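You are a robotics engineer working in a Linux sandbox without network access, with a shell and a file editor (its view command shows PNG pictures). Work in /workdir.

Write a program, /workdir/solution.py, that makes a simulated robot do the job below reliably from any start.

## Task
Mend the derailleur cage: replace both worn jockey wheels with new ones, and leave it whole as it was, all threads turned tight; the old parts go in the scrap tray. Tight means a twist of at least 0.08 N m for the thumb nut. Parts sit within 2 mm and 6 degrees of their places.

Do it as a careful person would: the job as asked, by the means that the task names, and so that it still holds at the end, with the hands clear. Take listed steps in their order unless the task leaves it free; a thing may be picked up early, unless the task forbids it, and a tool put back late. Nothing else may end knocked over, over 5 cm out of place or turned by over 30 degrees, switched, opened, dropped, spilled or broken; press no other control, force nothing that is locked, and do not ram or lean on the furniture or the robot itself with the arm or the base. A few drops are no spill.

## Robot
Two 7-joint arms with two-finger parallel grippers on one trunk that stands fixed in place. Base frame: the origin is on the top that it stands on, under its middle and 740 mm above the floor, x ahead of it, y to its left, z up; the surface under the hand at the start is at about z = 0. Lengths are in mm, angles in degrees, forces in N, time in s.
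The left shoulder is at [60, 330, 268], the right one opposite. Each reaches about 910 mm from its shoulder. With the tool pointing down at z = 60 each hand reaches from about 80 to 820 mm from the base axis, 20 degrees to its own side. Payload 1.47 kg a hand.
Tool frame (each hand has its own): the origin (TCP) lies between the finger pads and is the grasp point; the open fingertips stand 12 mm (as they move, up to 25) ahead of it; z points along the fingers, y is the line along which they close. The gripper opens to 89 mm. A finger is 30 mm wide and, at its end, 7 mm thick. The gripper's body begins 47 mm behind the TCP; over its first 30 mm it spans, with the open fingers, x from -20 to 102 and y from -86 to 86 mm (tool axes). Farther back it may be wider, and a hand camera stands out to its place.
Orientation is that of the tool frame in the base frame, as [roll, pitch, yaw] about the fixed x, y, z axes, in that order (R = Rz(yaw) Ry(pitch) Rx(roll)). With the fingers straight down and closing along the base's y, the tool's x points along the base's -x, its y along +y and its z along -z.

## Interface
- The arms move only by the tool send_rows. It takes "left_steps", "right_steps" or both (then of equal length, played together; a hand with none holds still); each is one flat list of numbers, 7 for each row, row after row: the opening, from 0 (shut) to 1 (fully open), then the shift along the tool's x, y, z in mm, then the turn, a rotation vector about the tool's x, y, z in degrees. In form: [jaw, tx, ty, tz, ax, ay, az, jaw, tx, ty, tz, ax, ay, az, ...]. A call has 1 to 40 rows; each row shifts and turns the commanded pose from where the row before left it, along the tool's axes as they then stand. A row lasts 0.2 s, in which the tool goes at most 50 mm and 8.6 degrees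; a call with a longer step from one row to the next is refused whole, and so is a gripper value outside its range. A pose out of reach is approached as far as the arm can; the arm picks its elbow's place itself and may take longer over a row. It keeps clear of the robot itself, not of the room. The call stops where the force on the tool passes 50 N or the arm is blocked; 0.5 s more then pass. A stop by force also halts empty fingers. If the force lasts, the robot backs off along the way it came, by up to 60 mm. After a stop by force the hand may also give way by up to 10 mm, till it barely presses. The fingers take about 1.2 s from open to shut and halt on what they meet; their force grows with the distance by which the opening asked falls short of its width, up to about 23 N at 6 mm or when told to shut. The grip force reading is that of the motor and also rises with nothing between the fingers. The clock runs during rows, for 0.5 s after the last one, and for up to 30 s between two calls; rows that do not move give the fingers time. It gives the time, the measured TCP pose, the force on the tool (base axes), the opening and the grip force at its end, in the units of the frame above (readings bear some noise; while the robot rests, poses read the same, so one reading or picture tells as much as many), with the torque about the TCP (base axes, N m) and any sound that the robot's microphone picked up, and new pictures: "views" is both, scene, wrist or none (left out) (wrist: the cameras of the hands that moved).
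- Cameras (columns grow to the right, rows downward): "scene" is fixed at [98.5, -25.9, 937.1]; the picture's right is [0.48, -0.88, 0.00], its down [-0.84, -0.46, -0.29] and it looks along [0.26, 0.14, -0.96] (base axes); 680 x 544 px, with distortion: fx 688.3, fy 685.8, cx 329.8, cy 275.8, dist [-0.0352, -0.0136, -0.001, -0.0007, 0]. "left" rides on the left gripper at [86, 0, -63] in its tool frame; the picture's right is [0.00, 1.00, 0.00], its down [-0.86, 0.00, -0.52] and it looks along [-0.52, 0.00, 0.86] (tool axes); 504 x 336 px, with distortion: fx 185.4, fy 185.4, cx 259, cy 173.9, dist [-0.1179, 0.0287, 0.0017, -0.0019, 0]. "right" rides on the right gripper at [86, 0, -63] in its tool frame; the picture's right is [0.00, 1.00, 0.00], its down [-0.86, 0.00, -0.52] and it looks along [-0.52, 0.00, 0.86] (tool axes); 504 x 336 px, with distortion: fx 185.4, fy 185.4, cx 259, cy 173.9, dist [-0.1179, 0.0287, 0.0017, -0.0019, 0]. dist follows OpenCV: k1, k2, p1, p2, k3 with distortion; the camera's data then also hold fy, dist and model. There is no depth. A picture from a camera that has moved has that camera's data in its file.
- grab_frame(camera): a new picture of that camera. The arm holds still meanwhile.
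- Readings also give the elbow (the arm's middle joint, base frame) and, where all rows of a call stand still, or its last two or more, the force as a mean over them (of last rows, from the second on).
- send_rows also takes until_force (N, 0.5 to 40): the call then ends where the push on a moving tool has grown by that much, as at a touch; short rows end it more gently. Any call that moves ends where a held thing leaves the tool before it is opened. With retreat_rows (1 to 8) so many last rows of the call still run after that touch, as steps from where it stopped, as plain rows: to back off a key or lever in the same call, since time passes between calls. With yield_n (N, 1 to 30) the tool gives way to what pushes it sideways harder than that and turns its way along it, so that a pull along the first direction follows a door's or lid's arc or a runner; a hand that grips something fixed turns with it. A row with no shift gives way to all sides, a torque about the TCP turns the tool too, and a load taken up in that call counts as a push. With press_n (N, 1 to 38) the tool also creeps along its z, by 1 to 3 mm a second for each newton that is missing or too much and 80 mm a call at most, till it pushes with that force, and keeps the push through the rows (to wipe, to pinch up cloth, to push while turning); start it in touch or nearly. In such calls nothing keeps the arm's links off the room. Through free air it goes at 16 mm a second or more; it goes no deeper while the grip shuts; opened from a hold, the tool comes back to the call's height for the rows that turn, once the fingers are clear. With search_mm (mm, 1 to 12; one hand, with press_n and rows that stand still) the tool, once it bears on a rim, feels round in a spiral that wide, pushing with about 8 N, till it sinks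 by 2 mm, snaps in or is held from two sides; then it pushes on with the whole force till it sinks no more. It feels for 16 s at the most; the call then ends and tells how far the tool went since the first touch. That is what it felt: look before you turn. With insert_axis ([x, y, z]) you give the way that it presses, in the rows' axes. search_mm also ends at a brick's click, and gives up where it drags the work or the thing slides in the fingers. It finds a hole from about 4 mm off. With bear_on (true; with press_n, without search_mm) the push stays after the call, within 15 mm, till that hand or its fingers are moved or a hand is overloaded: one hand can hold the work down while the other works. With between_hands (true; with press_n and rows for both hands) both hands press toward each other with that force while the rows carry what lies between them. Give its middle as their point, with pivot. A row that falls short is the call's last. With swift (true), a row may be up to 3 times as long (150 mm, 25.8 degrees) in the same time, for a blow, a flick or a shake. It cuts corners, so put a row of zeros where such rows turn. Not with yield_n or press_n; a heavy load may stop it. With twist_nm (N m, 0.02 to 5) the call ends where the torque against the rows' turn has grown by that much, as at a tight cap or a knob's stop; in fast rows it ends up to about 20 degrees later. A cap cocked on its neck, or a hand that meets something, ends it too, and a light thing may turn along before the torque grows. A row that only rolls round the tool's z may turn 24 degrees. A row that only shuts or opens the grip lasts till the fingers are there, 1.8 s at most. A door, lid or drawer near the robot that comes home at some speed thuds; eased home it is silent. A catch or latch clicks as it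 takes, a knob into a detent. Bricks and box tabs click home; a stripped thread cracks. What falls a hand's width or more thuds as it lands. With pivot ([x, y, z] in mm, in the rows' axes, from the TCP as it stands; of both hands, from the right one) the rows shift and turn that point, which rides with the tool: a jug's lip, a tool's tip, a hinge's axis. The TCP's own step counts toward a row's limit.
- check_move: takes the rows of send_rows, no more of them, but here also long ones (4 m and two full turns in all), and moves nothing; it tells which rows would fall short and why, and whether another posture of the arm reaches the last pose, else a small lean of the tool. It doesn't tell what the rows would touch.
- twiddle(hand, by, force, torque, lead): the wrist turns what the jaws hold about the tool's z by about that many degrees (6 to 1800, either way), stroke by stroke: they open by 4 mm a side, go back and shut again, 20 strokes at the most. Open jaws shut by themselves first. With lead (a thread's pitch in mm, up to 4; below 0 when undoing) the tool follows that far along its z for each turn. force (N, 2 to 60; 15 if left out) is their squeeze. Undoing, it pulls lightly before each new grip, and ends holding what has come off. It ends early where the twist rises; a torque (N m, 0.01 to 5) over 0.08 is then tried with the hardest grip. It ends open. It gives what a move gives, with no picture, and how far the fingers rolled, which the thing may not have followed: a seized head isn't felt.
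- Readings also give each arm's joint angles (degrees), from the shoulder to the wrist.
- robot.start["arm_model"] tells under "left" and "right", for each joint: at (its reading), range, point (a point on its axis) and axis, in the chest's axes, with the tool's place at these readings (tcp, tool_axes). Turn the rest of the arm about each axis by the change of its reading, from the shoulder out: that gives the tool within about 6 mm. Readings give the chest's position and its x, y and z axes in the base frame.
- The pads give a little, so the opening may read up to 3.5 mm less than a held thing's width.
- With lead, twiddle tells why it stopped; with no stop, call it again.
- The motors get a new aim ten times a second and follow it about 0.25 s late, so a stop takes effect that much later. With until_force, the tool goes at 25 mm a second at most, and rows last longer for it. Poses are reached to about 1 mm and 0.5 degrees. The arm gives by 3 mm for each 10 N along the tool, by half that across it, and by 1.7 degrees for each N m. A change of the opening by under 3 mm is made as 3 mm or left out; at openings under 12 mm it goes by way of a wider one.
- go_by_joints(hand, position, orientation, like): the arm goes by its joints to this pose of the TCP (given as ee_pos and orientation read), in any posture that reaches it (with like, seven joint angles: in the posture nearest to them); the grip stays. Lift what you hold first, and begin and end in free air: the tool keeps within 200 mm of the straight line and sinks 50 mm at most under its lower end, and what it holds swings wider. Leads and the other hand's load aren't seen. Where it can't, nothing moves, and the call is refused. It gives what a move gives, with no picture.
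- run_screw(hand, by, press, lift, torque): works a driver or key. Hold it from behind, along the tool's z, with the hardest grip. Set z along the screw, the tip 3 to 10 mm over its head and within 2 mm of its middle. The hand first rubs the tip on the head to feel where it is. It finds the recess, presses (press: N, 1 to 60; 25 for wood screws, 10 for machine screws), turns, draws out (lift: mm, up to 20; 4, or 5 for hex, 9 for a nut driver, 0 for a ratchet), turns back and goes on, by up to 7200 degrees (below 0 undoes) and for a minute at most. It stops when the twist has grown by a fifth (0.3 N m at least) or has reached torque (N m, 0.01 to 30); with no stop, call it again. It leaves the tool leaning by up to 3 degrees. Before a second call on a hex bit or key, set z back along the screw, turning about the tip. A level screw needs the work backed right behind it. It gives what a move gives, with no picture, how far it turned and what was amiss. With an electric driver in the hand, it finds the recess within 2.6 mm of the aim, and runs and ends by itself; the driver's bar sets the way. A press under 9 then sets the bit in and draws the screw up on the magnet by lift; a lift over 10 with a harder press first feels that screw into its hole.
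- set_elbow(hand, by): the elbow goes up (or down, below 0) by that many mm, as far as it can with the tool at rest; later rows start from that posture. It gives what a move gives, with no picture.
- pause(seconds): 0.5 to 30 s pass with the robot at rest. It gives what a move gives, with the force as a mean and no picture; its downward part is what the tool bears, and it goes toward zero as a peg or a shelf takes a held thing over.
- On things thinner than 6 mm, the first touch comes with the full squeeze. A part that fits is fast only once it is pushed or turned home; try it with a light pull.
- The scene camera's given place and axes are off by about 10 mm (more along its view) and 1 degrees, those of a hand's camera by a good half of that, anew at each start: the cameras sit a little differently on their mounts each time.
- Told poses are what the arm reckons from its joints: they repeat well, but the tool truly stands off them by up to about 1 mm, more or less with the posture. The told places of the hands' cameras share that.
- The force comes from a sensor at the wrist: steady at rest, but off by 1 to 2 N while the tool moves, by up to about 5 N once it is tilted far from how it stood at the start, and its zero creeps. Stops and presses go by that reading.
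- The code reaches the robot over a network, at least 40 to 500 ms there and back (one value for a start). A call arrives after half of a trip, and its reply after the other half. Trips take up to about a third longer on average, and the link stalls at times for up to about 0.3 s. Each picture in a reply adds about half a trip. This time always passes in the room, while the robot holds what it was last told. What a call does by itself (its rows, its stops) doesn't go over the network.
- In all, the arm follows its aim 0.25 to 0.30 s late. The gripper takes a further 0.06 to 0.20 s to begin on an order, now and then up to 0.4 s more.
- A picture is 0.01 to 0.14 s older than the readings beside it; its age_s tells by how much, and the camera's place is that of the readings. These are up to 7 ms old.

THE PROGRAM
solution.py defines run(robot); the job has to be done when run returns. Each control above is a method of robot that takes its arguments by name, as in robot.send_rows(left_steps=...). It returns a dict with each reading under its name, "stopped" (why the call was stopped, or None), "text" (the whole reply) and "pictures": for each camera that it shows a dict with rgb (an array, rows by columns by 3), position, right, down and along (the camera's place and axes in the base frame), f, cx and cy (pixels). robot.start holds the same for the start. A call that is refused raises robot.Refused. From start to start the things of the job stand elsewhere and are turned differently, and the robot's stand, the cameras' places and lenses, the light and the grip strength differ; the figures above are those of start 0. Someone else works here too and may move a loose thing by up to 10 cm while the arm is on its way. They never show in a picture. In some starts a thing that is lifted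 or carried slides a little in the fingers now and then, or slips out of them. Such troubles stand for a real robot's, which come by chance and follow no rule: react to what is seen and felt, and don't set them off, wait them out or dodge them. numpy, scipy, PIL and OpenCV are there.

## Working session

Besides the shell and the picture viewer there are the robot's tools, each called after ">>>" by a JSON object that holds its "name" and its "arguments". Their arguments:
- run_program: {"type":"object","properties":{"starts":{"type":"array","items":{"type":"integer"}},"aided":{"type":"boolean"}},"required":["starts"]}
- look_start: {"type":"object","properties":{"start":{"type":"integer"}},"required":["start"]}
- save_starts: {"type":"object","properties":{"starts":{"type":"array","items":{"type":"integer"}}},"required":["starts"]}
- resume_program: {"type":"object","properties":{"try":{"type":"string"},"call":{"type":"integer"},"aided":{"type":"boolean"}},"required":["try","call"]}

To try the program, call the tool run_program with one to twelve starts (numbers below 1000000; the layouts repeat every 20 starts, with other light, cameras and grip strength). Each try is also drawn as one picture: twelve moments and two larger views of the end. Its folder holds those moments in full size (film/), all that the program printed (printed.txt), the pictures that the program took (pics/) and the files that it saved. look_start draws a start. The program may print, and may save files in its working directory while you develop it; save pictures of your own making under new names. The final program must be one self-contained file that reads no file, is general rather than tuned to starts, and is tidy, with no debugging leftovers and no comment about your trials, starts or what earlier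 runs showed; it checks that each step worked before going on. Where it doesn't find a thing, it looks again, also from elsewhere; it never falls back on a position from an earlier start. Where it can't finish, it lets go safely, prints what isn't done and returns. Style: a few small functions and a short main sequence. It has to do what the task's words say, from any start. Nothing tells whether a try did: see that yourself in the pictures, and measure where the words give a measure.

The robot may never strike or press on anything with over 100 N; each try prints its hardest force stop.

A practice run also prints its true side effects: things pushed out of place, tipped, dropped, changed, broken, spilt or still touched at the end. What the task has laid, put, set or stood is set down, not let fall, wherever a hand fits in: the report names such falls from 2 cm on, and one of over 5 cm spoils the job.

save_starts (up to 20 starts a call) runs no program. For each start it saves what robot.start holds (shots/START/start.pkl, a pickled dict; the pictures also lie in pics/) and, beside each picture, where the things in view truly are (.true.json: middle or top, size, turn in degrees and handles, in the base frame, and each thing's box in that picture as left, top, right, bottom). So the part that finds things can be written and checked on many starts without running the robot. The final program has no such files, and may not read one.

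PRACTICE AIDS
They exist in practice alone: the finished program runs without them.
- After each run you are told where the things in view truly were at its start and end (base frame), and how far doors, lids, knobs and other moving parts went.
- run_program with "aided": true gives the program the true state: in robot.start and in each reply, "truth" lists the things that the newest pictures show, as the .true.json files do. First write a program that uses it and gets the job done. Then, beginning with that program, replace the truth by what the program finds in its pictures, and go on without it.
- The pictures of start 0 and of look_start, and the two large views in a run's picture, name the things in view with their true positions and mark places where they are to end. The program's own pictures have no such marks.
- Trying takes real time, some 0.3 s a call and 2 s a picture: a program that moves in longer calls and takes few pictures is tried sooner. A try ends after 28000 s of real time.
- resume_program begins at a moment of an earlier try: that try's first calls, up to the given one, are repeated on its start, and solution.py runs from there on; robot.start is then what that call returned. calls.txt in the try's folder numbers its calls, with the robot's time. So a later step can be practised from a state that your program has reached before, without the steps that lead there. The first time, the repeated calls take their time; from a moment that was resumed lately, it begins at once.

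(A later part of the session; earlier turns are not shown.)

>>> {"name": "run_program", "arguments": {"starts": [201,202,203,204,207,209,210,211,213,216,217,219]}}

```text
start 201: the program ran to its end; ended at 1413 s after 370 calls; force stops 0; side effects: none; picture: runs/025_start201/film.png
truly, at the start (base frame, mm): new jockey wheel middle [238.0, 105.0, 15.0], turned -90.0 degrees; new jockey wheel middle [238.0, 20.0, 15.0], turned -90.0 degrees; cage plate middle [330.0, 60.0, 52.0], turned -90.0 degrees; thumb nut middle [330.0, 95.0, 59.0], turned -90.0 degrees; thumb nut middle [330.0, 25.0, 59.0], turned -90.0 degrees; worn jockey wheel middle [330.0, 95.0, 44.0], turned -90.0 degrees; worn jockey wheel middle [330.0, 25.0, 44.0], turned -90.0 degrees; scrap tray top [295.0, -168.0, 3.0], turned -90.0 degrees; leaflet middle [633.0, -2.0, 133.0], turned -89.0 degrees; scrap tray middle [295.0, -168.0, 11.0], turned -90.0 degrees; lamp lens middle [405.0, -325.0, 15.0], turned -90.0 degrees; side lens middle [310.0, -285.0, 15.0], turned -90.0 degrees; side lens middle [310.0, -335.0, 15.0], turned -90.0 degrees; circuit board middle [222.0, -332.0, 18.0], turned -90.0 degrees; leaflet middle [589.0, -460.0, 133.0], turned -90.0 degrees; lamp shell middle [330.0, -460.0, 12.0], turned -90.0 degrees
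truly, at the end (base frame, mm): new jockey wheel middle [330.0, 95.0, 44.0], turned -89.0 degrees; new jockey wheel middle [330.0, 25.0, 44.0], turned -99.0 degrees; cage plate middle [330.0, 60.0, 52.0], turned -90.0 degrees; thumb nut middle [330.0, 95.0, 59.0], turned -124.0 degrees; thumb nut middle [330.0, 25.0, 59.0], turned -122.0 degrees; worn jockey wheel middle [324.0, -169.0, 7.0], turned -1.0 degrees; worn jockey wheel middle [265.0, -168.0, 7.0], turned 0.0 degrees; scrap tray top [295.0, -168.0, 3.0], turned -90.0 degrees; scrap tray middle [295.0, -168.0, 11.0], turned -90.0 degrees; side lens middle [310.0, -285.0, 15.0], turned -90.0 degrees; lamp lens middle [405.0, -325.0, 15.0], turned -90.0 degrees; side lens middle [310.0, -335.0, 15.0], turned -90.0 degrees; circuit board middle [222.0, -332.0, 18.0], turned -90.0 degrees; leaflet middle [633.0, -2.0, 133.0], turned -89.0 degrees; leaflet middle [399.0, 650.0, 133.0], turned -90.0 degrees; seventeen-tooth cog middle [235.0, 562.0, 21.0], turned -90.0 degrees
The cage is mended.

start 202: the program ran to its end; ended at 639 s after 188 calls; force stops 0; side effects: none; picture: runs/025_start202/film.png
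truly, at the start (base frame, mm): new jockey wheel middle [238.0, 205.0, 15.0], turned -90.0 degrees; new jockey wheel middle [238.0, 120.0, 15.0], turned -90.0 degrees; cage plate middle [330.0, 160.0, 52.0], turned -90.0 degrees; thumb nut middle [330.0, 195.0, 59.0], turned -90.0 degrees; thumb nut middle [330.0, 125.0, 59.0], turned -90.0 degrees; worn jockey wheel middle [330.0, 195.0, 44.0], turned -90.0 degrees; worn jockey wheel middle [330.0, 125.0, 44.0], turned -90.0 degrees; scrap tray top [295.0, -68.0, 3.0], turned -90.0 degrees; leaflet middle [625.0, 140.0, 133.0], turned -92.0 degrees; scrap tray middle [295.0, -68.0, 11.0], turned -90.0 degrees; leaflet middle [399.0, 750.0, 133.0], turned -90.0 degrees; lamp lens middle [405.0, -225.0, 15.0], turned -90.0 degrees; side lens middle [310.0, -185.0, 15.0], turned -90.0 degrees; seventeen-tooth cog middle [235.0, 662.0, 21.0], turned -90.0 degrees; side lens middle [310.0, -235.0, 15.0], turned -90.0 degrees; lockring middle [242.0, 750.0, 14.0], turned -90.0 degrees
truly, at the end (base frame, mm): new jockey wheel middle [238.0, 205.0, 15.0], turned -87.0 degrees; new jockey wheel middle [238.0, 120.0, 15.0], turned -90.0 degrees; cage plate middle [330.0, 160.0, 52.0], turned -90.0 degrees; thumb nut middle [257.0, 235.0, 13.0], turned 145.0 degrees; thumb nut middle [375.0, 39.0, 9.0], turned 160.0 degrees; worn jockey wheel middle [330.0, 195.0, 44.0], turned -90.0 degrees; worn jockey wheel middle [330.0, 125.0, 44.0], turned -90.0 degrees; scrap tray top [295.0, -68.0, 3.0], turned -90.0 degrees; sixteen-tooth cog middle [168.0, 560.0, 21.0], turned -90.0 degrees; leaflet middle [625.0, 140.0, 133.0], turned -92.0 degrees; seventeen-tooth cog middle [235.0, 662.0, 21.0], turned -90.0 degrees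; leaflet middle [399.0, 750.0, 133.0], turned -90.0 degrees; scrap tray middle [295.0, -68.0, 11.0], turned -90.0 degrees; lockring middle [242.0, 750.0, 14.0], turned -90.0 degrees
Stopped: a thumb nut could not be put in place. Not done: open the cage, scrap the worn wheels, fit the new wheels, close the cage, tighten the nuts, check the scrap tray.

start 203: the program ran to its end; ended at 1230 s after 375 calls; force stops 0; side effects: none; picture: runs/025_start203/film.png
truly, at the start (base frame, mm): new jockey wheel middle [188.0, 105.0, 15.0], turned -90.0 degrees; new jockey wheel middle [188.0, 20.0, 15.0], turned -90.0 degrees; cage plate middle [280.0, 60.0, 52.0], turned -90.0 degrees; thumb nut middle [280.0, 95.0, 59.0], turned -90.0 degrees; thumb nut middle [280.0, 25.0, 59.0], turned -90.0 degrees; worn jockey wheel middle [280.0, 95.0, 44.0], turned -90.0 degrees; worn jockey wheel middle [280.0, 25.0, 44.0], turned -90.0 degrees; scrap tray top [245.0, -168.0, 3.0], turned -90.0 degrees; leaflet middle [574.0, -3.0, 133.0], turned -93.0 degrees; scrap tray middle [245.0, -168.0, 11.0], turned -90.0 degrees; side lens middle [260.0, -285.0, 15.0], turned -90.0 degrees; lamp lens middle [355.0, -325.0, 15.0], turned -90.0 degrees; side lens middle [260.0, -335.0, 15.0], turned -90.0 degrees; circuit board middle [172.0, -332.0, 18.0], turned -90.0 degrees
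truly, at the end (base frame, mm): new jockey wheel middle [280.0, 95.0, 44.0], turned -90.0 degrees; new jockey wheel middle [280.0, 25.0, 44.0], turned -90.0 degrees; cage plate middle [280.0, 60.0, 52.0], turned -90.0 degrees; thumb nut middle [280.0, 95.0, 59.0], turned -106.0 degrees; thumb nut middle [280.0, 25.0, 59.0], turned -107.0 degrees; worn jockey wheel middle [274.0, -167.0, 7.0], turned 0.0 degrees; worn jockey wheel middle [214.0, -168.0, 7.0], turned 0.0 degrees; scrap tray top [245.0, -168.0, 3.0], turned -90.0 degrees; scrap tray middle [245.0, -168.0, 11.0], turned -90.0 degrees; side lens middle [260.0, -285.0, 15.0], turned -90.0 degrees; lamp lens middle [355.0, -325.0, 15.0], turned -90.0 degrees; side lens middle [260.0, -335.0, 15.0], turned -90.0 degrees; circuit board middle [172.0, -332.0, 18.0], turned -90.0 degrees; leaflet middle [574.0, -3.0, 133.0], turned -93.0 degrees; leaflet middle [349.0, 650.0, 133.0], turned -90.0 degrees; seventeen-tooth cog middle [185.0, 562.0, 21.0], turned -90.0 degrees
The cage is mended.

start 204: the program ran to its end; ended at 1396 s after 372 calls; force stops 0; side effects: none; picture: runs/025_start204/film.png
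truly, at the start (base frame, mm): new jockey wheel middle [188.0, 105.0, 15.0], turned -90.0 degrees; new jockey wheel middle [188.0, 20.0, 15.0], turned -90.0 degrees; cage plate middle [280.0, 60.0, 52.0], turned -90.0 degrees; thumb nut middle [280.0, 95.0, 59.0], turned -90.0 degrees; thumb nut middle [280.0, 25.0, 59.0], turned -90.0 degrees; worn jockey wheel middle [280.0, 95.0, 44.0], turned -90.0 degrees; worn jockey wheel middle [280.0, 25.0, 44.0], turned -90.0 degrees; scrap tray top [245.0, -168.0, 3.0], turned -90.0 degrees; leaflet middle [569.0, 2.0, 133.0], turned -93.0 degrees; lamp lens middle [355.0, -325.0, 15.0], turned -90.0 degrees; scrap tray middle [245.0, -168.0, 11.0], turned -90.0 degrees; side lens middle [260.0, -285.0, 15.0], turned -90.0 degrees; side lens middle [260.0, -335.0, 15.0], turned -90.0 degrees; leaflet middle [539.0, -460.0, 133.0], turned -90.0 degrees; sixteen-tooth cog middle [118.0, 460.0, 21.0], turned -90.0 degrees; leaflet middle [348.0, 650.0, 133.0], turned -90.0 degrees
truly, at the end (base frame, mm): new jockey wheel middle [280.0, 95.0, 44.0], turned -89.0 degrees; new jockey wheel middle [280.0, 25.0, 44.0], turned -90.0 degrees; cage plate middle [280.0, 60.0, 52.0], turned -90.0 degrees; thumb nut middle [280.0, 95.0, 59.0], turned -123.0 degrees; thumb nut middle [280.0, 25.0, 59.0], turned -120.0 degrees; worn jockey wheel middle [275.0, -167.0, 7.0], turned 0.0 degrees; worn jockey wheel middle [216.0, -167.0, 7.0], turned -1.0 degrees; scrap tray top [245.0, -168.0, 3.0], turned -90.0 degrees; scrap tray middle [245.0, -168.0, 11.0], turned -90.0 degrees; side lens middle [260.0, -285.0, 15.0], turned -90.0 degrees; lamp lens middle [355.0, -325.0, 15.0], turned -90.0 degrees; side lens middle [260.0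, -335.0, 15.0], turned -90.0 degrees; circuit board middle [172.0, -332.0, 18.0], turned -90.0 degrees; leaflet middle [569.0, 2.0, 133.0], turned -93.0 degrees; leaflet middle [348.0, 650.0, 133.0], turned -90.0 degrees; seventeen-tooth cog middle [185.0, 562.0, 21.0], turned -90.0 degrees
The cage is mended.

start 207: the program ran to its end; ended at 1419 s after 374 calls; force stops 0; side effects: none; picture: runs/025_start207/film.png
truly, at the start (base frame, mm): new jockey wheel middle [238.0, 205.0, 15.0], turned -90.0 degrees; new jockey wheel middle [238.0, 120.0, 15.0], turned -90.0 degrees; cage plate middle [330.0, 160.0, 52.0], turned -90.0 degrees; thumb nut middle [330.0, 195.0, 59.0], turned -90.0 degrees; thumb nut middle [330.0, 125.0, 59.0], turned -90.0 degrees; worn jockey wheel middle [330.0, 195.0, 44.0], turned -90.0 degrees; worn jockey wheel middle [330.0, 125.0, 44.0], turned -90.0 degrees; scrap tray top [295.0, -68.0, 3.0], turned -90.0 degrees; scrap tray middle [295.0, -68.0, 11.0], turned -90.0 degrees; leaflet middle [623.0, 151.0, 133.0], turned -90.0 degrees; side lens middle [310.0, -185.0, 15.0], turned -90.0 degrees; lamp lens middle [405.0, -225.0, 15.0], turned -90.0 degrees; side lens middle [310.0, -235.0, 15.0], turned -90.0 degrees; sixteen-tooth cog middle [168.0, 560.0, 21.0], turned -90.0 degrees; circuit board middle [222.0, -232.0, 18.0], turned -90.0 degrees; leaflet middle [398.0, 750.0, 133.0], turned -90.0 degrees
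truly, at the end (base frame, mm): new jockey wheel middle [330.0, 195.0, 44.0], turned -90.0 degrees; new jockey wheel middle [330.0, 125.0, 44.0], turned -91.0 degrees; cage plate middle [330.0, 160.0, 52.0], turned -90.0 degrees; thumb nut middle [330.0, 195.0, 59.0], turned -129.0 degrees; thumb nut middle [330.0, 125.0, 59.0], turned -123.0 degrees; worn jockey wheel middle [325.0, -69.0, 7.0], turned 0.0 degrees; worn jockey wheel middle [264.0, -68.0, 7.0], turned 2.0 degrees; scrap tray top [295.0, -68.0, 3.0], turned -90.0 degrees; scrap tray middle [295.0, -68.0, 11.0], turned -90.0 degrees; side lens middle [310.0, -185.0, 15.0], turned -90.0 degrees; lamp lens middle [405.0, -225.0, 15.0], turned -90.0 degrees; side lens middle [310.0, -235.0, 15.0], turned -90.0 degrees; circuit board middle [222.0, -232.0, 18.0], turned -90.0 degrees; leaflet middle [623.0, 151.0, 133.0], turned -90.0 degrees; mirror cup middle [222.0, -325.0, 9.0], turned -90.0 degrees; sixteen-tooth cog middle [168.0, 560.0, 21.0], turned -90.0 degrees
The cage is mended.

start 209: the program ran to its end; ended at 1392 s after 449 calls; force stops 0; side effects: none; picture: runs/025_start209/film.png
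truly, at the start (base frame, mm): new jockey wheel middle [238.0, 155.0, 15.0], turned -90.0 degrees; new jockey wheel middle [238.0, 70.0, 15.0], turned -90.0 degrees; cage plate middle [330.0, 110.0, 52.0], turned -90.0 degrees; thumb nut middle [330.0, 145.0, 59.0], turned -90.0 degrees; thumb nut middle [330.0, 75.0, 59.0], turned -90.0 degrees; worn jockey wheel middle [330.0, 145.0, 44.0], turned -90.0 degrees; worn jockey wheel middle [330.0, 75.0, 44.0], turned -90.0 degrees; scrap tray top [295.0, -118.0, 3.0], turned -90.0 degrees; leaflet middle [634.0, 175.0, 133.0], turned -90.0 degrees; lamp lens middle [405.0, -275.0, 15.0], turned -90.0 degrees; sixteen-tooth cog middle [168.0, 510.0, 21.0], turned -90.0 degrees; scrap tray middle [295.0, -118.0, 11.0], turned -90.0 degrees; leaflet middle [589.0, -410.0, 133.0], turned -90.0 degrees; side lens middle [310.0, -235.0, 15.0], turned -90.0 degrees; side lens middle [310.0, -285.0, 15.0], turned -90.0 degrees
truly, at the end (base frame, mm): new jockey wheel middle [330.0, 145.0, 44.0], turned -89.0 degrees; new jockey wheel middle [330.0, 75.0, 44.0], turned -90.0 degrees; cage plate middle [330.0, 110.0, 52.0], turned -90.0 degrees; thumb nut middle [330.0, 145.0, 59.0], turned -106.0 degrees; thumb nut middle [330.0, 75.0, 59.0], turned -82.0 degrees; worn jockey wheel middle [325.0, -117.0, 7.0], turned 7.0 degrees; worn jockey wheel middle [266.0, -118.0, 7.0], turned -2.0 degrees; scrap tray top [295.0, -118.0, 3.0], turned -90.0 degrees; scrap tray middle [295.0, -118.0, 11.0], turned -90.0 degrees; side lens middle [310.0, -235.0, 15.0], turned -90.0 degrees; lamp lens middle [405.0, -275.0, 15.0], turned -90.0 degrees; side lens middle [310.0, -285.0, 15.0], turned -90.0 degrees; circuit board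 middle [222.0, -282.0, 18.0], turned -90.0 degrees; sixteen-tooth cog middle [168.0, 510.0, 21.0], turned -90.0 degrees; leaflet middle [399.0, 700.0, 133.0], turned -90.0 degrees; mirror cup middle [222.0, -375.0, 9.0], turned -90.0 degrees
The cage is mended.

start 210: the program ran to its end; ended at 1334 s after 399 calls; force stops 0; side effects: none; picture: runs/025_start210/film.png
truly, at the start (base frame, mm): new jockey wheel middle [238.0, 155.0, 15.0], turned -90.0 degrees; new jockey wheel middle [238.0, 70.0, 15.0], turned -90.0 degrees; cage plate middle [330.0, 110.0, 52.0], turned -90.0 degrees; thumb nut middle [330.0, 145.0, 59.0], turned -90.0 degrees; thumb nut middle [330.0, 75.0, 59.0], turned -90.0 degrees; worn jockey wheel middle [330.0, 145.0, 44.0], turned -90.0 degrees; worn jockey wheel middle [330.0, 75.0, 44.0], turned -90.0 degrees; scrap tray top [295.0, -118.0, 3.0], turned -90.0 degrees; scrap tray middle [295.0, -118.0, 11.0], turned -90.0 degrees; side lens middle [310.0, -235.0, 15.0], turned -90.0 degrees; lamp lens middle [405.0, -275.0, 15.0], turned -90.0 degrees; side lens middle [310.0, -285.0, 15.0], turned -90.0 degrees; leaflet middle [621.0, 88.0, 133.0], turned -91.0 degrees; circuit board middle [222.0, -282.0, 18.0], turned -90.0 degrees; sixteen-tooth cog middle [168.0, 510.0, 21.0], turned -90.0 degrees; leaflet middle [589.0, -410.0, 133.0], turned -90.0 degrees
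truly, at the end (base frame, mm): new jockey wheel middle [330.0, 145.0, 44.0], turned -91.0 degrees; new jockey wheel middle [330.0, 75.0, 44.0], turned -90.0 degrees; cage plate middle [330.0, 110.0, 52.0], turned -90.0 degrees; thumb nut middle [330.0, 145.0, 59.0], turned -83.0 degrees; thumb nut middle [330.0, 75.0, 59.0], turned -98.0 degrees; worn jockey wheel middle [326.0, -118.0, 7.0], turned -1.0 degrees; worn jockey wheel middle [265.0, -117.0, 7.0], turned 0.0 degrees; scrap tray top [295.0, -118.0, 3.0], turned -90.0 degrees; scrap tray middle [295.0, -118.0, 11.0], turned -90.0 degrees; side lens middle [310.0, -235.0, 15.0], turned -90.0 degrees; lamp lens middle [405.0, -275.0, 15.0], turned -90.0 degrees; side lens middle [310.0, -285.0, 15.0], turned -90.0 degrees; circuit board middle [222.0, -282.0, 18.0], turned -90.0 degrees; leaflet middle [621.0, 88.0, 133.0], turned -91.0 degrees; leaflet middle [398.0, 700.0, 133.0], turned -90.0 degrees; sixteen-tooth cog middle [168.0, 510.0, 21.0], turned -90.0 degrees
The cage is mended.

start 211: the program ran to its end; ended at 1378 s after 374 calls; force stops 0; side effects: none; picture: runs/025_start211/film.png
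truly, at the start (base frame, mm): new jockey wheel middle [238.0, 155.0, 15.0], turned -90.0 degrees; new jockey wheel middle [238.0, 70.0, 15.0], turned -90.0 degrees; cage plate middle [330.0, 110.0, 52.0], turned -90.0 degrees; thumb nut middle [330.0, 145.0, 59.0], turned -90.0 degrees; thumb nut middle [330.0, 75.0, 59.0], turned -90.0 degrees; worn jockey wheel middle [330.0, 145.0, 44.0], turned -90.0 degrees; worn jockey wheel middle [330.0, 75.0, 44.0], turned -90.0 degrees; scrap tray top [295.0, -118.0, 3.0], turned -90.0 degrees; leaflet middle [618.0, 75.0, 133.0], turned -91.0 degrees; scrap tray middle [295.0, -118.0, 11.0], turned -90.0 degrees; sixteen-tooth cog middle [168.0, 510.0, 21.0], turned -90.0 degrees; lamp lens middle [405.0, -275.0, 15.0], turned -90.0 degrees; side lens middle [310.0, -235.0, 15.0], turned -90.0 degrees; leaflet middle [398.0, 700.0, 133.0], turned -90.0 degrees; seventeen-tooth cog middle [235.0, 612.0, 21.0], turned -90.0 degrees; side lens middle [310.0, -285.0, 15.0], turned -90.0 degrees
truly, at the end (base frame, mm): new jockey wheel middle [330.0, 145.0, 44.0], turned -90.0 degrees; new jockey wheel middle [330.0, 75.0, 44.0], turned -90.0 degrees; cage plate middle [330.0, 110.0, 52.0], turned -90.0 degrees; thumb nut middle [330.0, 145.0, 59.0], turned -122.0 degrees; thumb nut middle [330.0, 75.0, 59.0], turned -122.0 degrees; worn jockey wheel middle [326.0, -116.0, 7.0], turned 1.0 degrees; worn jockey wheel middle [266.0, -117.0, 7.0], turned 1.0 degrees; scrap tray top [295.0, -117.0, 3.0], turned -90.0 degrees; scrap tray middle [295.0, -117.0, 11.0], turned -90.0 degrees; side lens middle [310.0, -235.0, 15.0], turned -90.0 degrees; lamp lens middle [405.0, -275.0, 15.0], turned -90.0 degrees; side lens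 middle [310.0, -285.0, 15.0], turned -90.0 degrees; circuit board middle [222.0, -282.0, 18.0], turned -90.0 degrees; leaflet middle [618.0, 75.0, 133.0], turned -91.0 degrees; leaflet middle [398.0, 700.0, 133.0], turned -90.0 degrees; sixteen-tooth cog middle [168.0, 510.0, 21.0], turned -90.0 degrees
The cage is mended.

start 213: the program ran to its end; ended at 1241 s after 373 calls; force stops 0; side effects: none; picture: runs/025_start213/film.png
truly, at the start (base frame, mm): new jockey wheel middle [238.0, 155.0, 15.0], turned -90.0 degrees; new jockey wheel middle [238.0, 70.0, 15.0], turned -90.0 degrees; cage plate middle [330.0, 110.0, 52.0], turned -90.0 degrees; thumb nut middle [330.0, 145.0, 59.0], turned -90.0 degrees; thumb nut middle [330.0, 75.0, 59.0], turned -90.0 degrees; worn jockey wheel middle [330.0, 145.0, 44.0], turned -90.0 degrees; worn jockey wheel middle [330.0, 75.0, 44.0], turned -90.0 degrees; scrap tray top [295.0, -118.0, 3.0], turned -90.0 degrees; scrap tray middle [295.0, -118.0, 11.0], turned -90.0 degrees; leaflet middle [626.0, 51.0, 133.0], turned -92.0 degrees; side lens middle [310.0, -235.0, 15.0], turned -90.0 degrees; lamp lens middle [405.0, -275.0, 15.0], turned -90.0 degrees; side lens middle [310.0, -285.0, 15.0], turned -90.0 degrees; circuit board middle [222.0, -282.0, 18.0], turned -90.0 degrees
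truly, at the end (base frame, mm): new jockey wheel middle [330.0, 145.0, 44.0], turned -90.0 degrees; new jockey wheel middle [330.0, 75.0, 44.0], turned -90.0 degrees; cage plate middle [330.0, 110.0, 52.0], turned -90.0 degrees; thumb nut middle [330.0, 145.0, 59.0], turned -121.0 degrees; thumb nut middle [330.0, 75.0, 59.0], turned -121.0 degrees; worn jockey wheel middle [325.0, -117.0, 7.0], turned -1.0 degrees; worn jockey wheel middle [265.0, -117.0, 7.0], turned 0.0 degrees; scrap tray top [295.0, -117.0, 3.0], turned -90.0 degrees; scrap tray middle [295.0, -117.0, 11.0], turned -90.0 degrees; side lens middle [310.0, -235.0, 15.0], turned -90.0 degrees; lamp lens middle [405.0, -275.0, 15.0], turned -90.0 degrees; side lens middle [310.0, -285.0, 15.0], turned -90.0 degrees; circuit board middle [222.0, -282.0, 18.0], turned -90.0 degrees; leaflet middle [626.0, 51.0, 133.0], turned -92.0 degrees; leaflet middle [398.0, 700.0, 133.0], turned -90.0 degrees; sixteen-tooth cog middle [168.0, 510.0, 21.0], turned -90.0 degrees
The cage is mended.

start 216: the program ran to its end; ended at 1373 s after 372 calls; force stops 0; side effects: none; picture: runs/025_start216/film.png
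truly, at the start (base frame, mm): new jockey wheel middle [238.0, 155.0, 15.0], turned -90.0 degrees; new jockey wheel middle [238.0, 70.0, 15.0], turned -90.0 degrees; cage plate middle [330.0, 110.0, 52.0], turned -90.0 degrees; thumb nut middle [330.0, 145.0, 59.0], turned -90.0 degrees; thumb nut middle [330.0, 75.0, 59.0], turned -90.0 degrees; worn jockey wheel middle [330.0, 145.0, 44.0], turned -90.0 degrees; worn jockey wheel middle [330.0, 75.0, 44.0], turned -90.0 degrees; scrap tray top [295.0, -118.0, 3.0], turned -90.0 degrees; leaflet middle [616.0, 44.0, 133.0], turned -89.0 degrees; scrap tray middle [295.0, -118.0, 11.0], turned -90.0 degrees; lamp lens middle [405.0, -275.0, 15.0], turned -90.0 degrees; side lens middle [310.0, -235.0, 15.0], turned -90.0 degrees; side lens middle [310.0, -285.0, 15.0], turned -90.0 degrees; leaflet middle [589.0, -410.0, 133.0], turned -90.0 degrees
truly, at the end (base frame, mm): new jockey wheel middle [330.0, 145.0, 44.0], turned -90.0 degrees; new jockey wheel middle [330.0, 75.0, 44.0], turned -90.0 degrees; cage plate middle [330.0, 110.0, 52.0], turned -90.0 degrees; thumb nut middle [330.0, 145.0, 59.0], turned 168.0 degrees; thumb nut middle [330.0, 75.0, 59.0], turned 165.0 degrees; worn jockey wheel middle [324.0, -118.0, 7.0], turned -5.0 degrees; worn jockey wheel middle [265.0, -118.0, 7.0], turned 0.0 degrees; scrap tray top [295.0, -118.0, 3.0], turned -90.0 degrees; scrap tray middle [295.0, -118.0, 11.0], turned -90.0 degrees; side lens middle [310.0, -235.0, 15.0], turned -90.0 degrees; lamp lens middle [405.0, -275.0, 15.0], turned -90.0 degrees; side lens middle [310.0, -285.0, 15.0], turned -90.0 degrees; circuit board middle [222.0, -282.0, 18.0], turned -90.0 degrees; leaflet middle [616.0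, 44.0, 133.0], turned -89.0 degrees; sixteen-tooth cog middle [168.0, 510.0, 21.0], turned -90.0 degrees; leaflet middle [399.0, 700.0, 133.0], turned -90.0 degrees
The cage is mended.

start 217: the program ran to its end; ended at 1290 s after 390 calls; force stops 0; side effects: none; picture: runs/025_start217/film.png
truly, at the start (base frame, mm): new jockey wheel middle [238.0, 155.0, 15.0], turned -90.0 degrees; new jockey wheel middle [238.0, 70.0, 15.0], turned -90.0 degrees; cage plate middle [330.0, 110.0, 52.0], turned -90.0 degrees; thumb nut middle [330.0, 145.0, 59.0], turned -90.0 degrees; thumb nut middle [330.0, 75.0, 59.0], turned -90.0 degrees; worn jockey wheel middle [330.0, 145.0, 44.0], turned -90.0 degrees; worn jockey wheel middle [330.0, 75.0, 44.0], turned -90.0 degrees; scrap tray top [295.0, -118.0, 3.0], turned -90.0 degrees; scrap tray middle [295.0, -118.0, 11.0], turned -90.0 degrees; side lens middle [310.0, -235.0, 15.0], turned -90.0 degrees; side lens middle [310.0, -285.0, 15.0], turned -90.0 degrees; lamp lens middle [405.0, -275.0, 15.0], turned -90.0 degrees; leaflet middle [622.0, 95.0, 133.0], turned -89.0 degrees; circuit board middle [222.0, -282.0, 18.0], turned -90.0 degrees; sixteen-tooth cog middle [168.0, 510.0, 21.0], turned -90.0 degrees
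truly, at the end (base frame, mm): new jockey wheel middle [330.0, 145.0, 44.0], turned -89.0 degrees; new jockey wheel middle [330.0, 75.0, 44.0], turned -90.0 degrees; cage plate middle [330.0, 110.0, 52.0], turned -89.0 degrees; thumb nut middle [330.0, 145.0, 59.0], turned -122.0 degrees; thumb nut middle [330.0, 75.0, 59.0], turned -166.0 degrees; worn jockey wheel middle [324.0, -117.0, 7.0], turned 0.0 degrees; worn jockey wheel middle [265.0, -117.0, 7.0], turned 0.0 degrees; scrap tray top [295.0, -118.0, 3.0], turned -90.0 degrees; scrap tray middle [295.0, -118.0, 11.0], turned -90.0 degrees; side lens middle [310.0, -235.0, 15.0], turned -90.0 degrees; lamp lens middle [405.0, -275.0, 15.0], turned -90.0 degrees; side lens middle [310.0, -285.0, 15.0], turned -90.0 degrees; circuit board middle [222.0, -282.0, 18.0], turned -90.0 degrees; leaflet middle [622.0, 95.0, 133.0], turned -89.0 degrees; leaflet middle [398.0, 700.0, 133.0], turned -90.0 degrees; sixteen-tooth cog middle [168.0, 510.0, 21.0], turned -90.0 degrees
The cage is mended.

start 219: the program ran to its end; ended at 1236 s after 375 calls; force stops 0; side effects: none; picture: runs/025_start219/film.png
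truly, at the start (base frame, mm): new jockey wheel middle [238.0, 155.0, 15.0], turned -90.0 degrees; new jockey wheel middle [238.0, 70.0, 15.0], turned -90.0 degrees; cage plate middle [330.0, 110.0, 52.0], turned -90.0 degrees; thumb nut middle [330.0, 145.0, 59.0], turned -90.0 degrees; thumb nut middle [330.0, 75.0, 59.0], turned -90.0 degrees; worn jockey wheel middle [330.0, 145.0, 44.0], turned -90.0 degrees; worn jockey wheel middle [330.0, 75.0, 44.0], turned -90.0 degrees; scrap tray top [295.0, -118.0, 3.0], turned -90.0 degrees; leaflet middle [628.0, 50.0, 133.0], turned -92.0 degrees; scrap tray middle [295.0, -118.0, 11.0], turned -90.0 degrees; lamp lens middle [405.0, -275.0, 15.0], turned -90.0 degrees; sixteen-tooth cog middle [168.0, 510.0, 21.0], turned -90.0 degrees; side lens middle [310.0, -235.0, 15.0], turned -90.0 degrees; side lens middle [310.0, -285.0, 15.0], turned -90.0 degrees; seventeen-tooth cog middle [235.0, 612.0, 21.0], turned -90.0 degrees
truly, at the end (base frame, mm): new jockey wheel middle [330.0, 145.0, 44.0], turned -90.0 degrees; new jockey wheel middle [330.0, 75.0, 44.0], turned -90.0 degrees; cage plate middle [330.0, 110.0, 52.0], turned -90.0 degrees; thumb nut middle [330.0, 145.0, 59.0], turned -134.0 degrees; thumb nut middle [330.0, 75.0, 59.0], turned -134.0 degrees; worn jockey wheel middle [324.0, -118.0, 7.0], turned -1.0 degrees; worn jockey wheel middle [264.0, -118.0, 7.0], turned -10.0 degrees; scrap tray top [295.0, -118.0, 3.0], turned -90.0 degrees; scrap tray middle [295.0, -118.0, 11.0], turned -90.0 degrees; side lens middle [310.0, -235.0, 15.0], turned -90.0 degrees; lamp lens middle [405.0, -275.0, 15.0], turned -90.0 degrees; side lens middle [310.0, -285.0, 15.0], turned -90.0 degrees; circuit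 board middle [222.0, -282.0, 18.0], turned -90.0 degrees; leaflet middle [628.0, 50.0, 133.0], turned -92.0 degrees; leaflet middle [399.0, 700.0, 133.0], turned -90.0 degrees; sixteen-tooth cog middle [168.0, 510.0, 21.0], turned -90.0 degrees
The cage is mended.
```

```bash
cd /workdir/runs; ls 025_start202 025_start202/pics | head -20; sed -n 48,135p 025_start202/calls.txt | cut -c1-210
```

```text
025_start202:
calls.txt
film
film.png
pics
printed.txt
solution.py

025_start202/pics:
000_left.json
000_left.png
000_right.json
000_right.png
000_scene.json
000_scene.png
003_right.json
003_right.png
009_right.json
009_right.png
012_right.json
48 268.0 s grab_frame
49 269.5 s send_rows
50 269.7 s grab_frame
51 273.8 s send_rows
52 275.0 s send_rows
53 277.9 s send_rows
54 346.3 s twiddle
55 421.8 s twiddle
56 467.5 s twiddle
57 468.8 s send_rows
58 470.8 s send_rows
59 471.8 s send_rows
60 477.1 s send_rows
61 478.4 s send_rows
62 479.8 s send_rows
63 482.6 s go_by_joints
64 484.1 s send_rows
65 484.3 s grab_frame
66 485.6 s send_rows
67 485.8 s grab_frame
68 492.8 s send_rows
69 493.8 s send_rows
70 494.9 s send_rows
71 495.9 s send_rows
72 496.3 s grab_frame
73 498.4 s send_rows
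74 498.6 s grab_frame
75 505.8 s send_rows
76 506.0 s grab_frame
77 507.5 s send_rows
78 507.7 s grab_frame
79 513.2 s send_rows
80 513.6 s grab_frame
81 514.9 s send_rows
82 515.1 s grab_frame
83 520.1 s send_rows
84 521.2 s send_rows
85 522.6 s send_rows
86 523.6 s send_rows
87 524.0 s grab_frame
88 525.1 s send_rows
89 526.1 s send_rows
90 527.3 s send_rows
91 528.2 s send_rows
92 528.6 s grab_frame
93 533.8 s send_rows
94 534.0 s grab_frame
95 535.5 s send_rows
96 535.7 s grab_frame
97 542.5 s send_rows
98 542.7 s grab_frame
99 543.8 s send_rows
100 544.8 s send_rows
101 546.5 s go_by_joints
102 547.5 s send_rows
103 547.7 s grab_frame
104 554.7 s send_rows
105 555.7 s send_rows
106 555.9 s grab_frame
107 557.0 s send_rows
108 558.0 s send_rows
109 558.2 s grab_frame
110 562.8 s send_rows
111 563.8 s send_rows
112 564.0 s grab_frame
113 565.1 s send_rows
114 566.1 s send_rows
115 566.3 s grab_frame
116 568.9 s send_rows
117 569.9 s send_rows
118 571.4 s send_rows
119 572.4 s send_rows
120 572.5 s grab_frame
121 573.6 s send_rows
122 574.6 s send_rows
123 574.8 s grab_frame
124 577.4 s send_rows
125 578.4 s send_rows
126 579.9 s send_rows
127 580.9 s send_rows
128 581.1 s grab_frame
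129 582.2 s send_rows
130 583.2 s send_rows
131 583.4 s grab_frame
132 585.9 s send_rows
133 586.9 s send_rows
134 588.4 s send_rows
135 589.4 s send_rows
```

View /workdir/runs/025_start202/film.png

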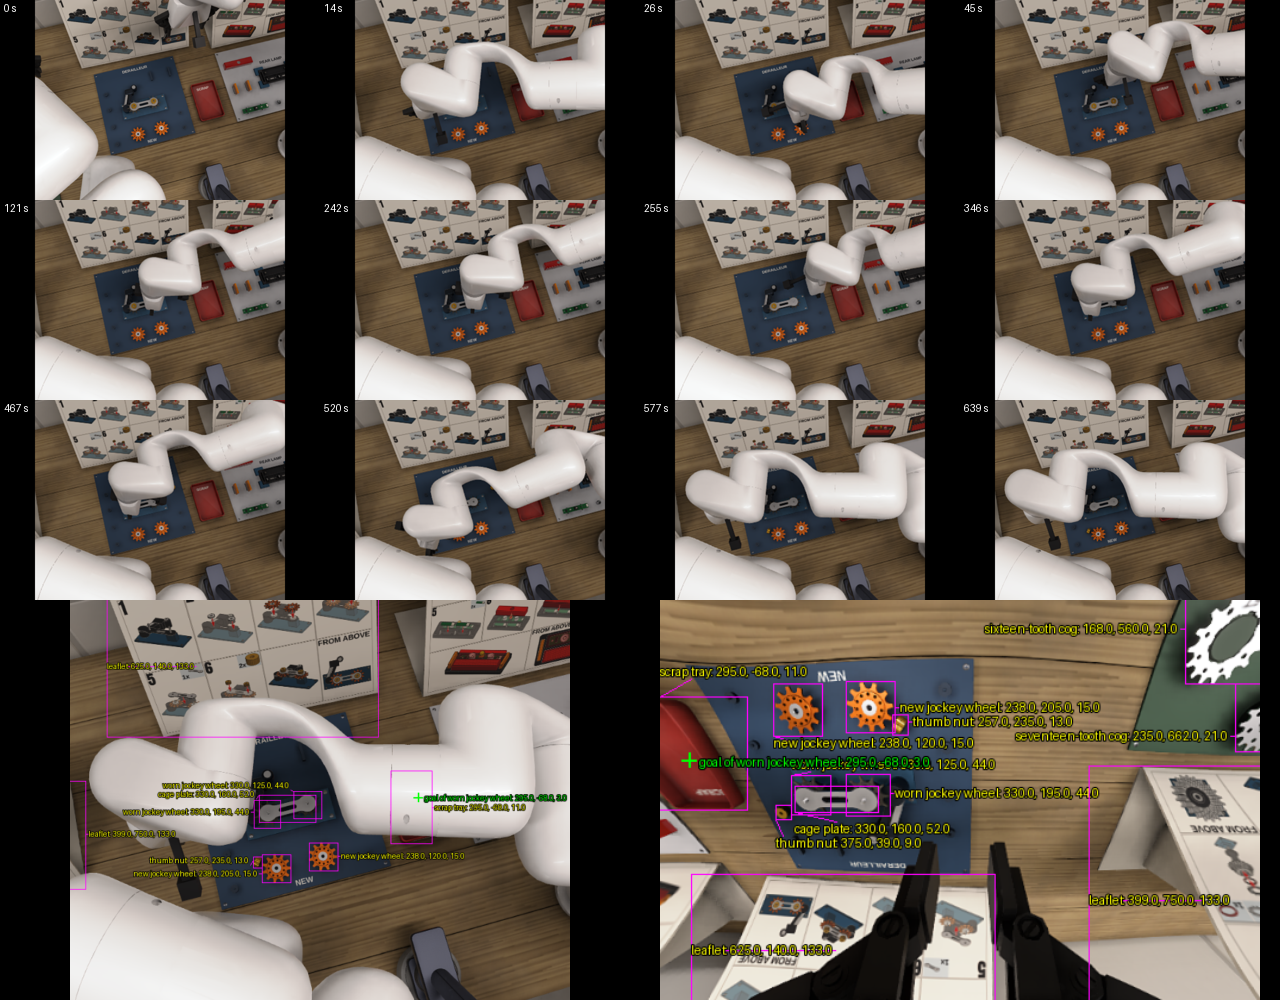

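```bash
cd /workdir/dev; cp ../solution.py final_v2.py; python -c "from cfg import cfg; cfg(0)"
```

```text
(no output)
```

>>> {"name": "run_program", "arguments": {"starts": [202,209,210,216,217], "aided": true}}

```text
start 202: the program ran to its end; ended at 1320 s after 374 calls; force stops 0; side effects: none; picture: runs/026_start202/film.png
truly, at the start (base frame, mm): new jockey wheel middle [238.0, 205.0, 15.0], turned -90.0 degrees; new jockey wheel middle [238.0, 120.0, 15.0], turned -90.0 degrees; cage plate middle [330.0, 160.0, 52.0], turned -90.0 degrees; thumb nut middle [330.0, 195.0, 59.0], turned -90.0 degrees; thumb nut middle [330.0, 125.0, 59.0], turned -90.0 degrees; worn jockey wheel middle [330.0, 195.0, 44.0], turned -90.0 degrees; worn jockey wheel middle [330.0, 125.0, 44.0], turned -90.0 degrees; scrap tray top [295.0, -68.0, 3.0], turned -90.0 degrees; leaflet middle [625.0, 140.0, 133.0], turned -92.0 degrees; scrap tray middle [295.0, -68.0, 11.0], turned -90.0 degrees; leaflet middle [399.0, 750.0, 133.0], turned -90.0 degrees; lamp lens middle [405.0, -225.0, 15.0], turned -90.0 degrees; side lens middle [310.0, -185.0, 15.0], turned -90.0 degrees; seventeen-tooth cog middle [235.0, 662.0, 21.0], turned -90.0 degrees; side lens middle [310.0, -235.0, 15.0], turned -90.0 degrees; lockring middle [242.0, 750.0, 14.0], turned -90.0 degrees
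truly, at the end (base frame, mm): new jockey wheel middle [330.0, 195.0, 44.0], turned -89.0 degrees; new jockey wheel middle [330.0, 125.0, 44.0], turned -90.0 degrees; cage plate middle [330.0, 160.0, 52.0], turned -90.0 degrees; thumb nut middle [330.0, 195.0, 59.0], turned 174.0 degrees; thumb nut middle [330.0, 125.0, 59.0], turned 168.0 degrees; worn jockey wheel middle [326.0, -66.0, 7.0], turned -1.0 degrees; worn jockey wheel middle [266.0, -66.0, 7.0], turned -4.0 degrees; scrap tray top [295.0, -67.0, 3.0], turned -90.0 degrees; scrap tray middle [295.0, -67.0, 11.0], turned -90.0 degrees; side lens middle [310.0, -185.0, 15.0], turned -90.0 degrees; lamp lens middle [405.0, -225.0, 15.0], turned -90.0 degrees; side lens middle [310.0, -235.0, 15.0], turned -90.0 degrees; circuit board middle [222.0, -232.0, 18.0], turned -90.0 degrees; leaflet middle [625.0, 140.0, 133.0], turned -92.0 degrees; mirror cup middle [222.0, -325.0, 9.0], turned -90.0 degrees; lamp shell middle [330.0, -360.0, 12.0], turned -90.0 degrees
The cage is mended.
clock 1320 cpu 76 calls 373

start 209: the program ran to its end; ended at 1233 s after 374 calls; force stops 0; side effects: none; picture: runs/026_start209/film.png
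truly, at the start (base frame, mm): new jockey wheel middle [238.0, 155.0, 15.0], turned -90.0 degrees; new jockey wheel middle [238.0, 70.0, 15.0], turned -90.0 degrees; cage plate middle [330.0, 110.0, 52.0], turned -90.0 degrees; thumb nut middle [330.0, 145.0, 59.0], turned -90.0 degrees; thumb nut middle [330.0, 75.0, 59.0], turned -90.0 degrees; worn jockey wheel middle [330.0, 145.0, 44.0], turned -90.0 degrees; worn jockey wheel middle [330.0, 75.0, 44.0], turned -90.0 degrees; scrap tray top [295.0, -118.0, 3.0], turned -90.0 degrees; leaflet middle [634.0, 175.0, 133.0], turned -90.0 degrees; lamp lens middle [405.0, -275.0, 15.0], turned -90.0 degrees; sixteen-tooth cog middle [168.0, 510.0, 21.0], turned -90.0 degrees; scrap tray middle [295.0, -118.0, 11.0], turned -90.0 degrees; leaflet middle [589.0, -410.0, 133.0], turned -90.0 degrees; side lens middle [310.0, -235.0, 15.0], turned -90.0 degrees; side lens middle [310.0, -285.0, 15.0], turned -90.0 degrees
truly, at the end (base frame, mm): new jockey wheel middle [330.0, 145.0, 44.0], turned -90.0 degrees; new jockey wheel middle [330.0, 75.0, 44.0], turned -90.0 degrees; cage plate middle [330.0, 110.0, 52.0], turned -90.0 degrees; thumb nut middle [330.0, 145.0, 59.0], turned -97.0 degrees; thumb nut middle [330.0, 75.0, 59.0], turned -86.0 degrees; worn jockey wheel middle [324.0, -118.0, 7.0], turned 10.0 degrees; worn jockey wheel middle [265.0, -118.0, 7.0], turned 0.0 degrees; scrap tray top [295.0, -118.0, 3.0], turned -90.0 degrees; scrap tray middle [295.0, -118.0, 11.0], turned -90.0 degrees; side lens middle [310.0, -235.0, 15.0], turned -90.0 degrees; lamp lens middle [405.0, -275.0, 15.0], turned -90.0 degrees; side lens middle [310.0, -285.0, 15.0], turned -90.0 degrees; circuit board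 middle [222.0, -282.0, 18.0], turned -90.0 degrees; sixteen-tooth cog middle [168.0, 510.0, 21.0], turned -90.0 degrees; leaflet middle [399.0, 700.0, 133.0], turned -90.0 degrees; mirror cup middle [222.0, -375.0, 9.0], turned -90.0 degrees
The cage is mended.
clock 1233 cpu 76 calls 374

start 210: the program ran to its end; ended at 1270 s after 373 calls; force stops 0; side effects: none; picture: runs/026_start210/film.png
truly, at the start (base frame, mm): new jockey wheel middle [238.0, 155.0, 15.0], turned -90.0 degrees; new jockey wheel middle [238.0, 70.0, 15.0], turned -90.0 degrees; cage plate middle [330.0, 110.0, 52.0], turned -90.0 degrees; thumb nut middle [330.0, 145.0, 59.0], turned -90.0 degrees; thumb nut middle [330.0, 75.0, 59.0], turned -90.0 degrees; worn jockey wheel middle [330.0, 145.0, 44.0], turned -90.0 degrees; worn jockey wheel middle [330.0, 75.0, 44.0], turned -90.0 degrees; scrap tray top [295.0, -118.0, 3.0], turned -90.0 degrees; scrap tray middle [295.0, -118.0, 11.0], turned -90.0 degrees; side lens middle [310.0, -235.0, 15.0], turned -90.0 degrees; lamp lens middle [405.0, -275.0, 15.0], turned -90.0 degrees; side lens middle [310.0, -285.0, 15.0], turned -90.0 degrees; leaflet middle [621.0, 88.0, 133.0], turned -91.0 degrees; circuit board middle [222.0, -282.0, 18.0], turned -90.0 degrees; sixteen-tooth cog middle [168.0, 510.0, 21.0], turned -90.0 degrees; leaflet middle [589.0, -410.0, 133.0], turned -90.0 degrees
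truly, at the end (base frame, mm): new jockey wheel middle [330.0, 145.0, 44.0], turned -90.0 degrees; new jockey wheel middle [330.0, 75.0, 44.0], turned -90.0 degrees; cage plate middle [330.0, 110.0, 52.0], turned -90.0 degrees; thumb nut middle [330.0, 145.0, 59.0], turned -84.0 degrees; thumb nut middle [330.0, 75.0, 59.0], turned -83.0 degrees; worn jockey wheel middle [325.0, -117.0, 7.0], turned 1.0 degrees; worn jockey wheel middle [266.0, -116.0, 7.0], turned -1.0 degrees; scrap tray top [295.0, -118.0, 3.0], turned -90.0 degrees; scrap tray middle [295.0, -118.0, 11.0], turned -90.0 degrees; side lens middle [310.0, -235.0, 15.0], turned -90.0 degrees; lamp lens middle [405.0, -275.0, 15.0], turned -90.0 degrees; side lens middle [310.0, -285.0, 15.0], turned -90.0 degrees; circuit board middle [222.0, -282.0, 18.0], turned -90.0 degrees; leaflet middle [621.0, 88.0, 133.0], turned -91.0 degrees; leaflet middle [398.0, 700.0, 133.0], turned -90.0 degrees; sixteen-tooth cog middle [168.0, 510.0, 21.0], turned -90.0 degrees
The cage is mended.
clock 1270 cpu 79 calls 373

start 216: the program ran to its end; ended at 1438 s after 400 calls; force stops 0; side effects: none; picture: runs/026_start216/film.png
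truly, at the start (base frame, mm): new jockey wheel middle [238.0, 155.0, 15.0], turned -90.0 degrees; new jockey wheel middle [238.0, 70.0, 15.0], turned -90.0 degrees; cage plate middle [330.0, 110.0, 52.0], turned -90.0 degrees; thumb nut middle [330.0, 145.0, 59.0], turned -90.0 degrees; thumb nut middle [330.0, 75.0, 59.0], turned -90.0 degrees; worn jockey wheel middle [330.0, 145.0, 44.0], turned -90.0 degrees; worn jockey wheel middle [330.0, 75.0, 44.0], turned -90.0 degrees; scrap tray top [295.0, -118.0, 3.0], turned -90.0 degrees; leaflet middle [616.0, 44.0, 133.0], turned -89.0 degrees; scrap tray middle [295.0, -118.0, 11.0], turned -90.0 degrees; lamp lens middle [405.0, -275.0, 15.0], turned -90.0 degrees; side lens middle [310.0, -235.0, 15.0], turned -90.0 degrees; side lens middle [310.0, -285.0, 15.0], turned -90.0 degrees; leaflet middle [589.0, -410.0, 133.0], turned -90.0 degrees
truly, at the end (base frame, mm): new jockey wheel middle [330.0, 145.0, 44.0], turned -90.0 degrees; new jockey wheel middle [330.0, 75.0, 44.0], turned -90.0 degrees; cage plate middle [330.0, 110.0, 52.0], turned -90.0 degrees; thumb nut middle [330.0, 145.0, 59.0], turned 167.0 degrees; thumb nut middle [330.0, 75.0, 59.0], turned 165.0 degrees; worn jockey wheel middle [325.0, -117.0, 7.0], turned -1.0 degrees; worn jockey wheel middle [265.0, -116.0, 7.0], turned 0.0 degrees; scrap tray top [295.0, -117.0, 3.0], turned -90.0 degrees; scrap tray middle [295.0, -117.0, 11.0], turned -90.0 degrees; side lens middle [310.0, -235.0, 15.0], turned -90.0 degrees; lamp lens middle [405.0, -275.0, 15.0], turned -90.0 degrees; side lens middle [310.0, -285.0, 15.0], turned -90.0 degrees; circuit board middle [222.0, -282.0, 18.0], turned -90.0 degrees; leaflet middle [616.0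, 44.0, 133.0], turned -89.0 degrees; sixteen-tooth cog middle [168.0, 510.0, 21.0], turned -90.0 degrees; leaflet middle [399.0, 700.0, 133.0], turned -90.0 degrees
237   pick bearing shield False hang 26.0 w 30.8
The cage is mended.
clock 1438 cpu 82 calls 400

start 217: the program ran to its end; ended at 1275 s after 391 calls; force stops 0; side effects: none; picture: runs/026_start217/film.png
truly, at the start (base frame, mm): new jockey wheel middle [238.0, 155.0, 15.0], turned -90.0 degrees; new jockey wheel middle [238.0, 70.0, 15.0], turned -90.0 degrees; cage plate middle [330.0, 110.0, 52.0], turned -90.0 degrees; thumb nut middle [330.0, 145.0, 59.0], turned -90.0 degrees; thumb nut middle [330.0, 75.0, 59.0], turned -90.0 degrees; worn jockey wheel middle [330.0, 145.0, 44.0], turned -90.0 degrees; worn jockey wheel middle [330.0, 75.0, 44.0], turned -90.0 degrees; scrap tray top [295.0, -118.0, 3.0], turned -90.0 degrees; scrap tray middle [295.0, -118.0, 11.0], turned -90.0 degrees; side lens middle [310.0, -235.0, 15.0], turned -90.0 degrees; side lens middle [310.0, -285.0, 15.0], turned -90.0 degrees; lamp lens middle [405.0, -275.0, 15.0], turned -90.0 degrees; leaflet middle [622.0, 95.0, 133.0], turned -89.0 degrees; circuit board middle [222.0, -282.0, 18.0], turned -90.0 degrees; sixteen-tooth cog middle [168.0, 510.0, 21.0], turned -90.0 degrees
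truly, at the end (base frame, mm): new jockey wheel middle [330.0, 145.0, 44.0], turned -91.0 degrees; new jockey wheel middle [330.0, 75.0, 44.0], turned -90.0 degrees; cage plate middle [330.0, 110.0, 52.0], turned -90.0 degrees; thumb nut middle [330.0, 145.0, 59.0], turned -134.0 degrees; thumb nut middle [330.0, 75.0, 59.0], turned -123.0 degrees; worn jockey wheel middle [326.0, -117.0, 7.0], turned -1.0 degrees; worn jockey wheel middle [268.0, -117.0, 7.0], turned 0.0 degrees; scrap tray top [295.0, -117.0, 3.0], turned -90.0 degrees; scrap tray middle [295.0, -117.0, 11.0], turned -90.0 degrees; side lens middle [310.0, -235.0, 15.0], turned -90.0 degrees; lamp lens middle [405.0, -275.0, 15.0], turned -90.0 degrees; side lens middle [310.0, -285.0, 15.0], turned -90.0 degrees; circuit board middle [222.0, -282.0, 18.0], turned -90.0 degrees; leaflet middle [622.0, 95.0, 133.0], turned -89.0 degrees; leaflet middle [398.0, 700.0, 133.0], turned -90.0 degrees; sixteen-tooth cog middle [168.0, 510.0, 21.0], turned -90.0 degrees
70   measure thumb nut guess [270.4 202.3   9. ] -> 1.03 [271.6 201.2   8.5  -9.5  -6.5  -0.3] true ([272.0, 202.0, 9.0], -129.0, 0)
The cage is mended.
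clock 1275 cpu 79 calls 391
```

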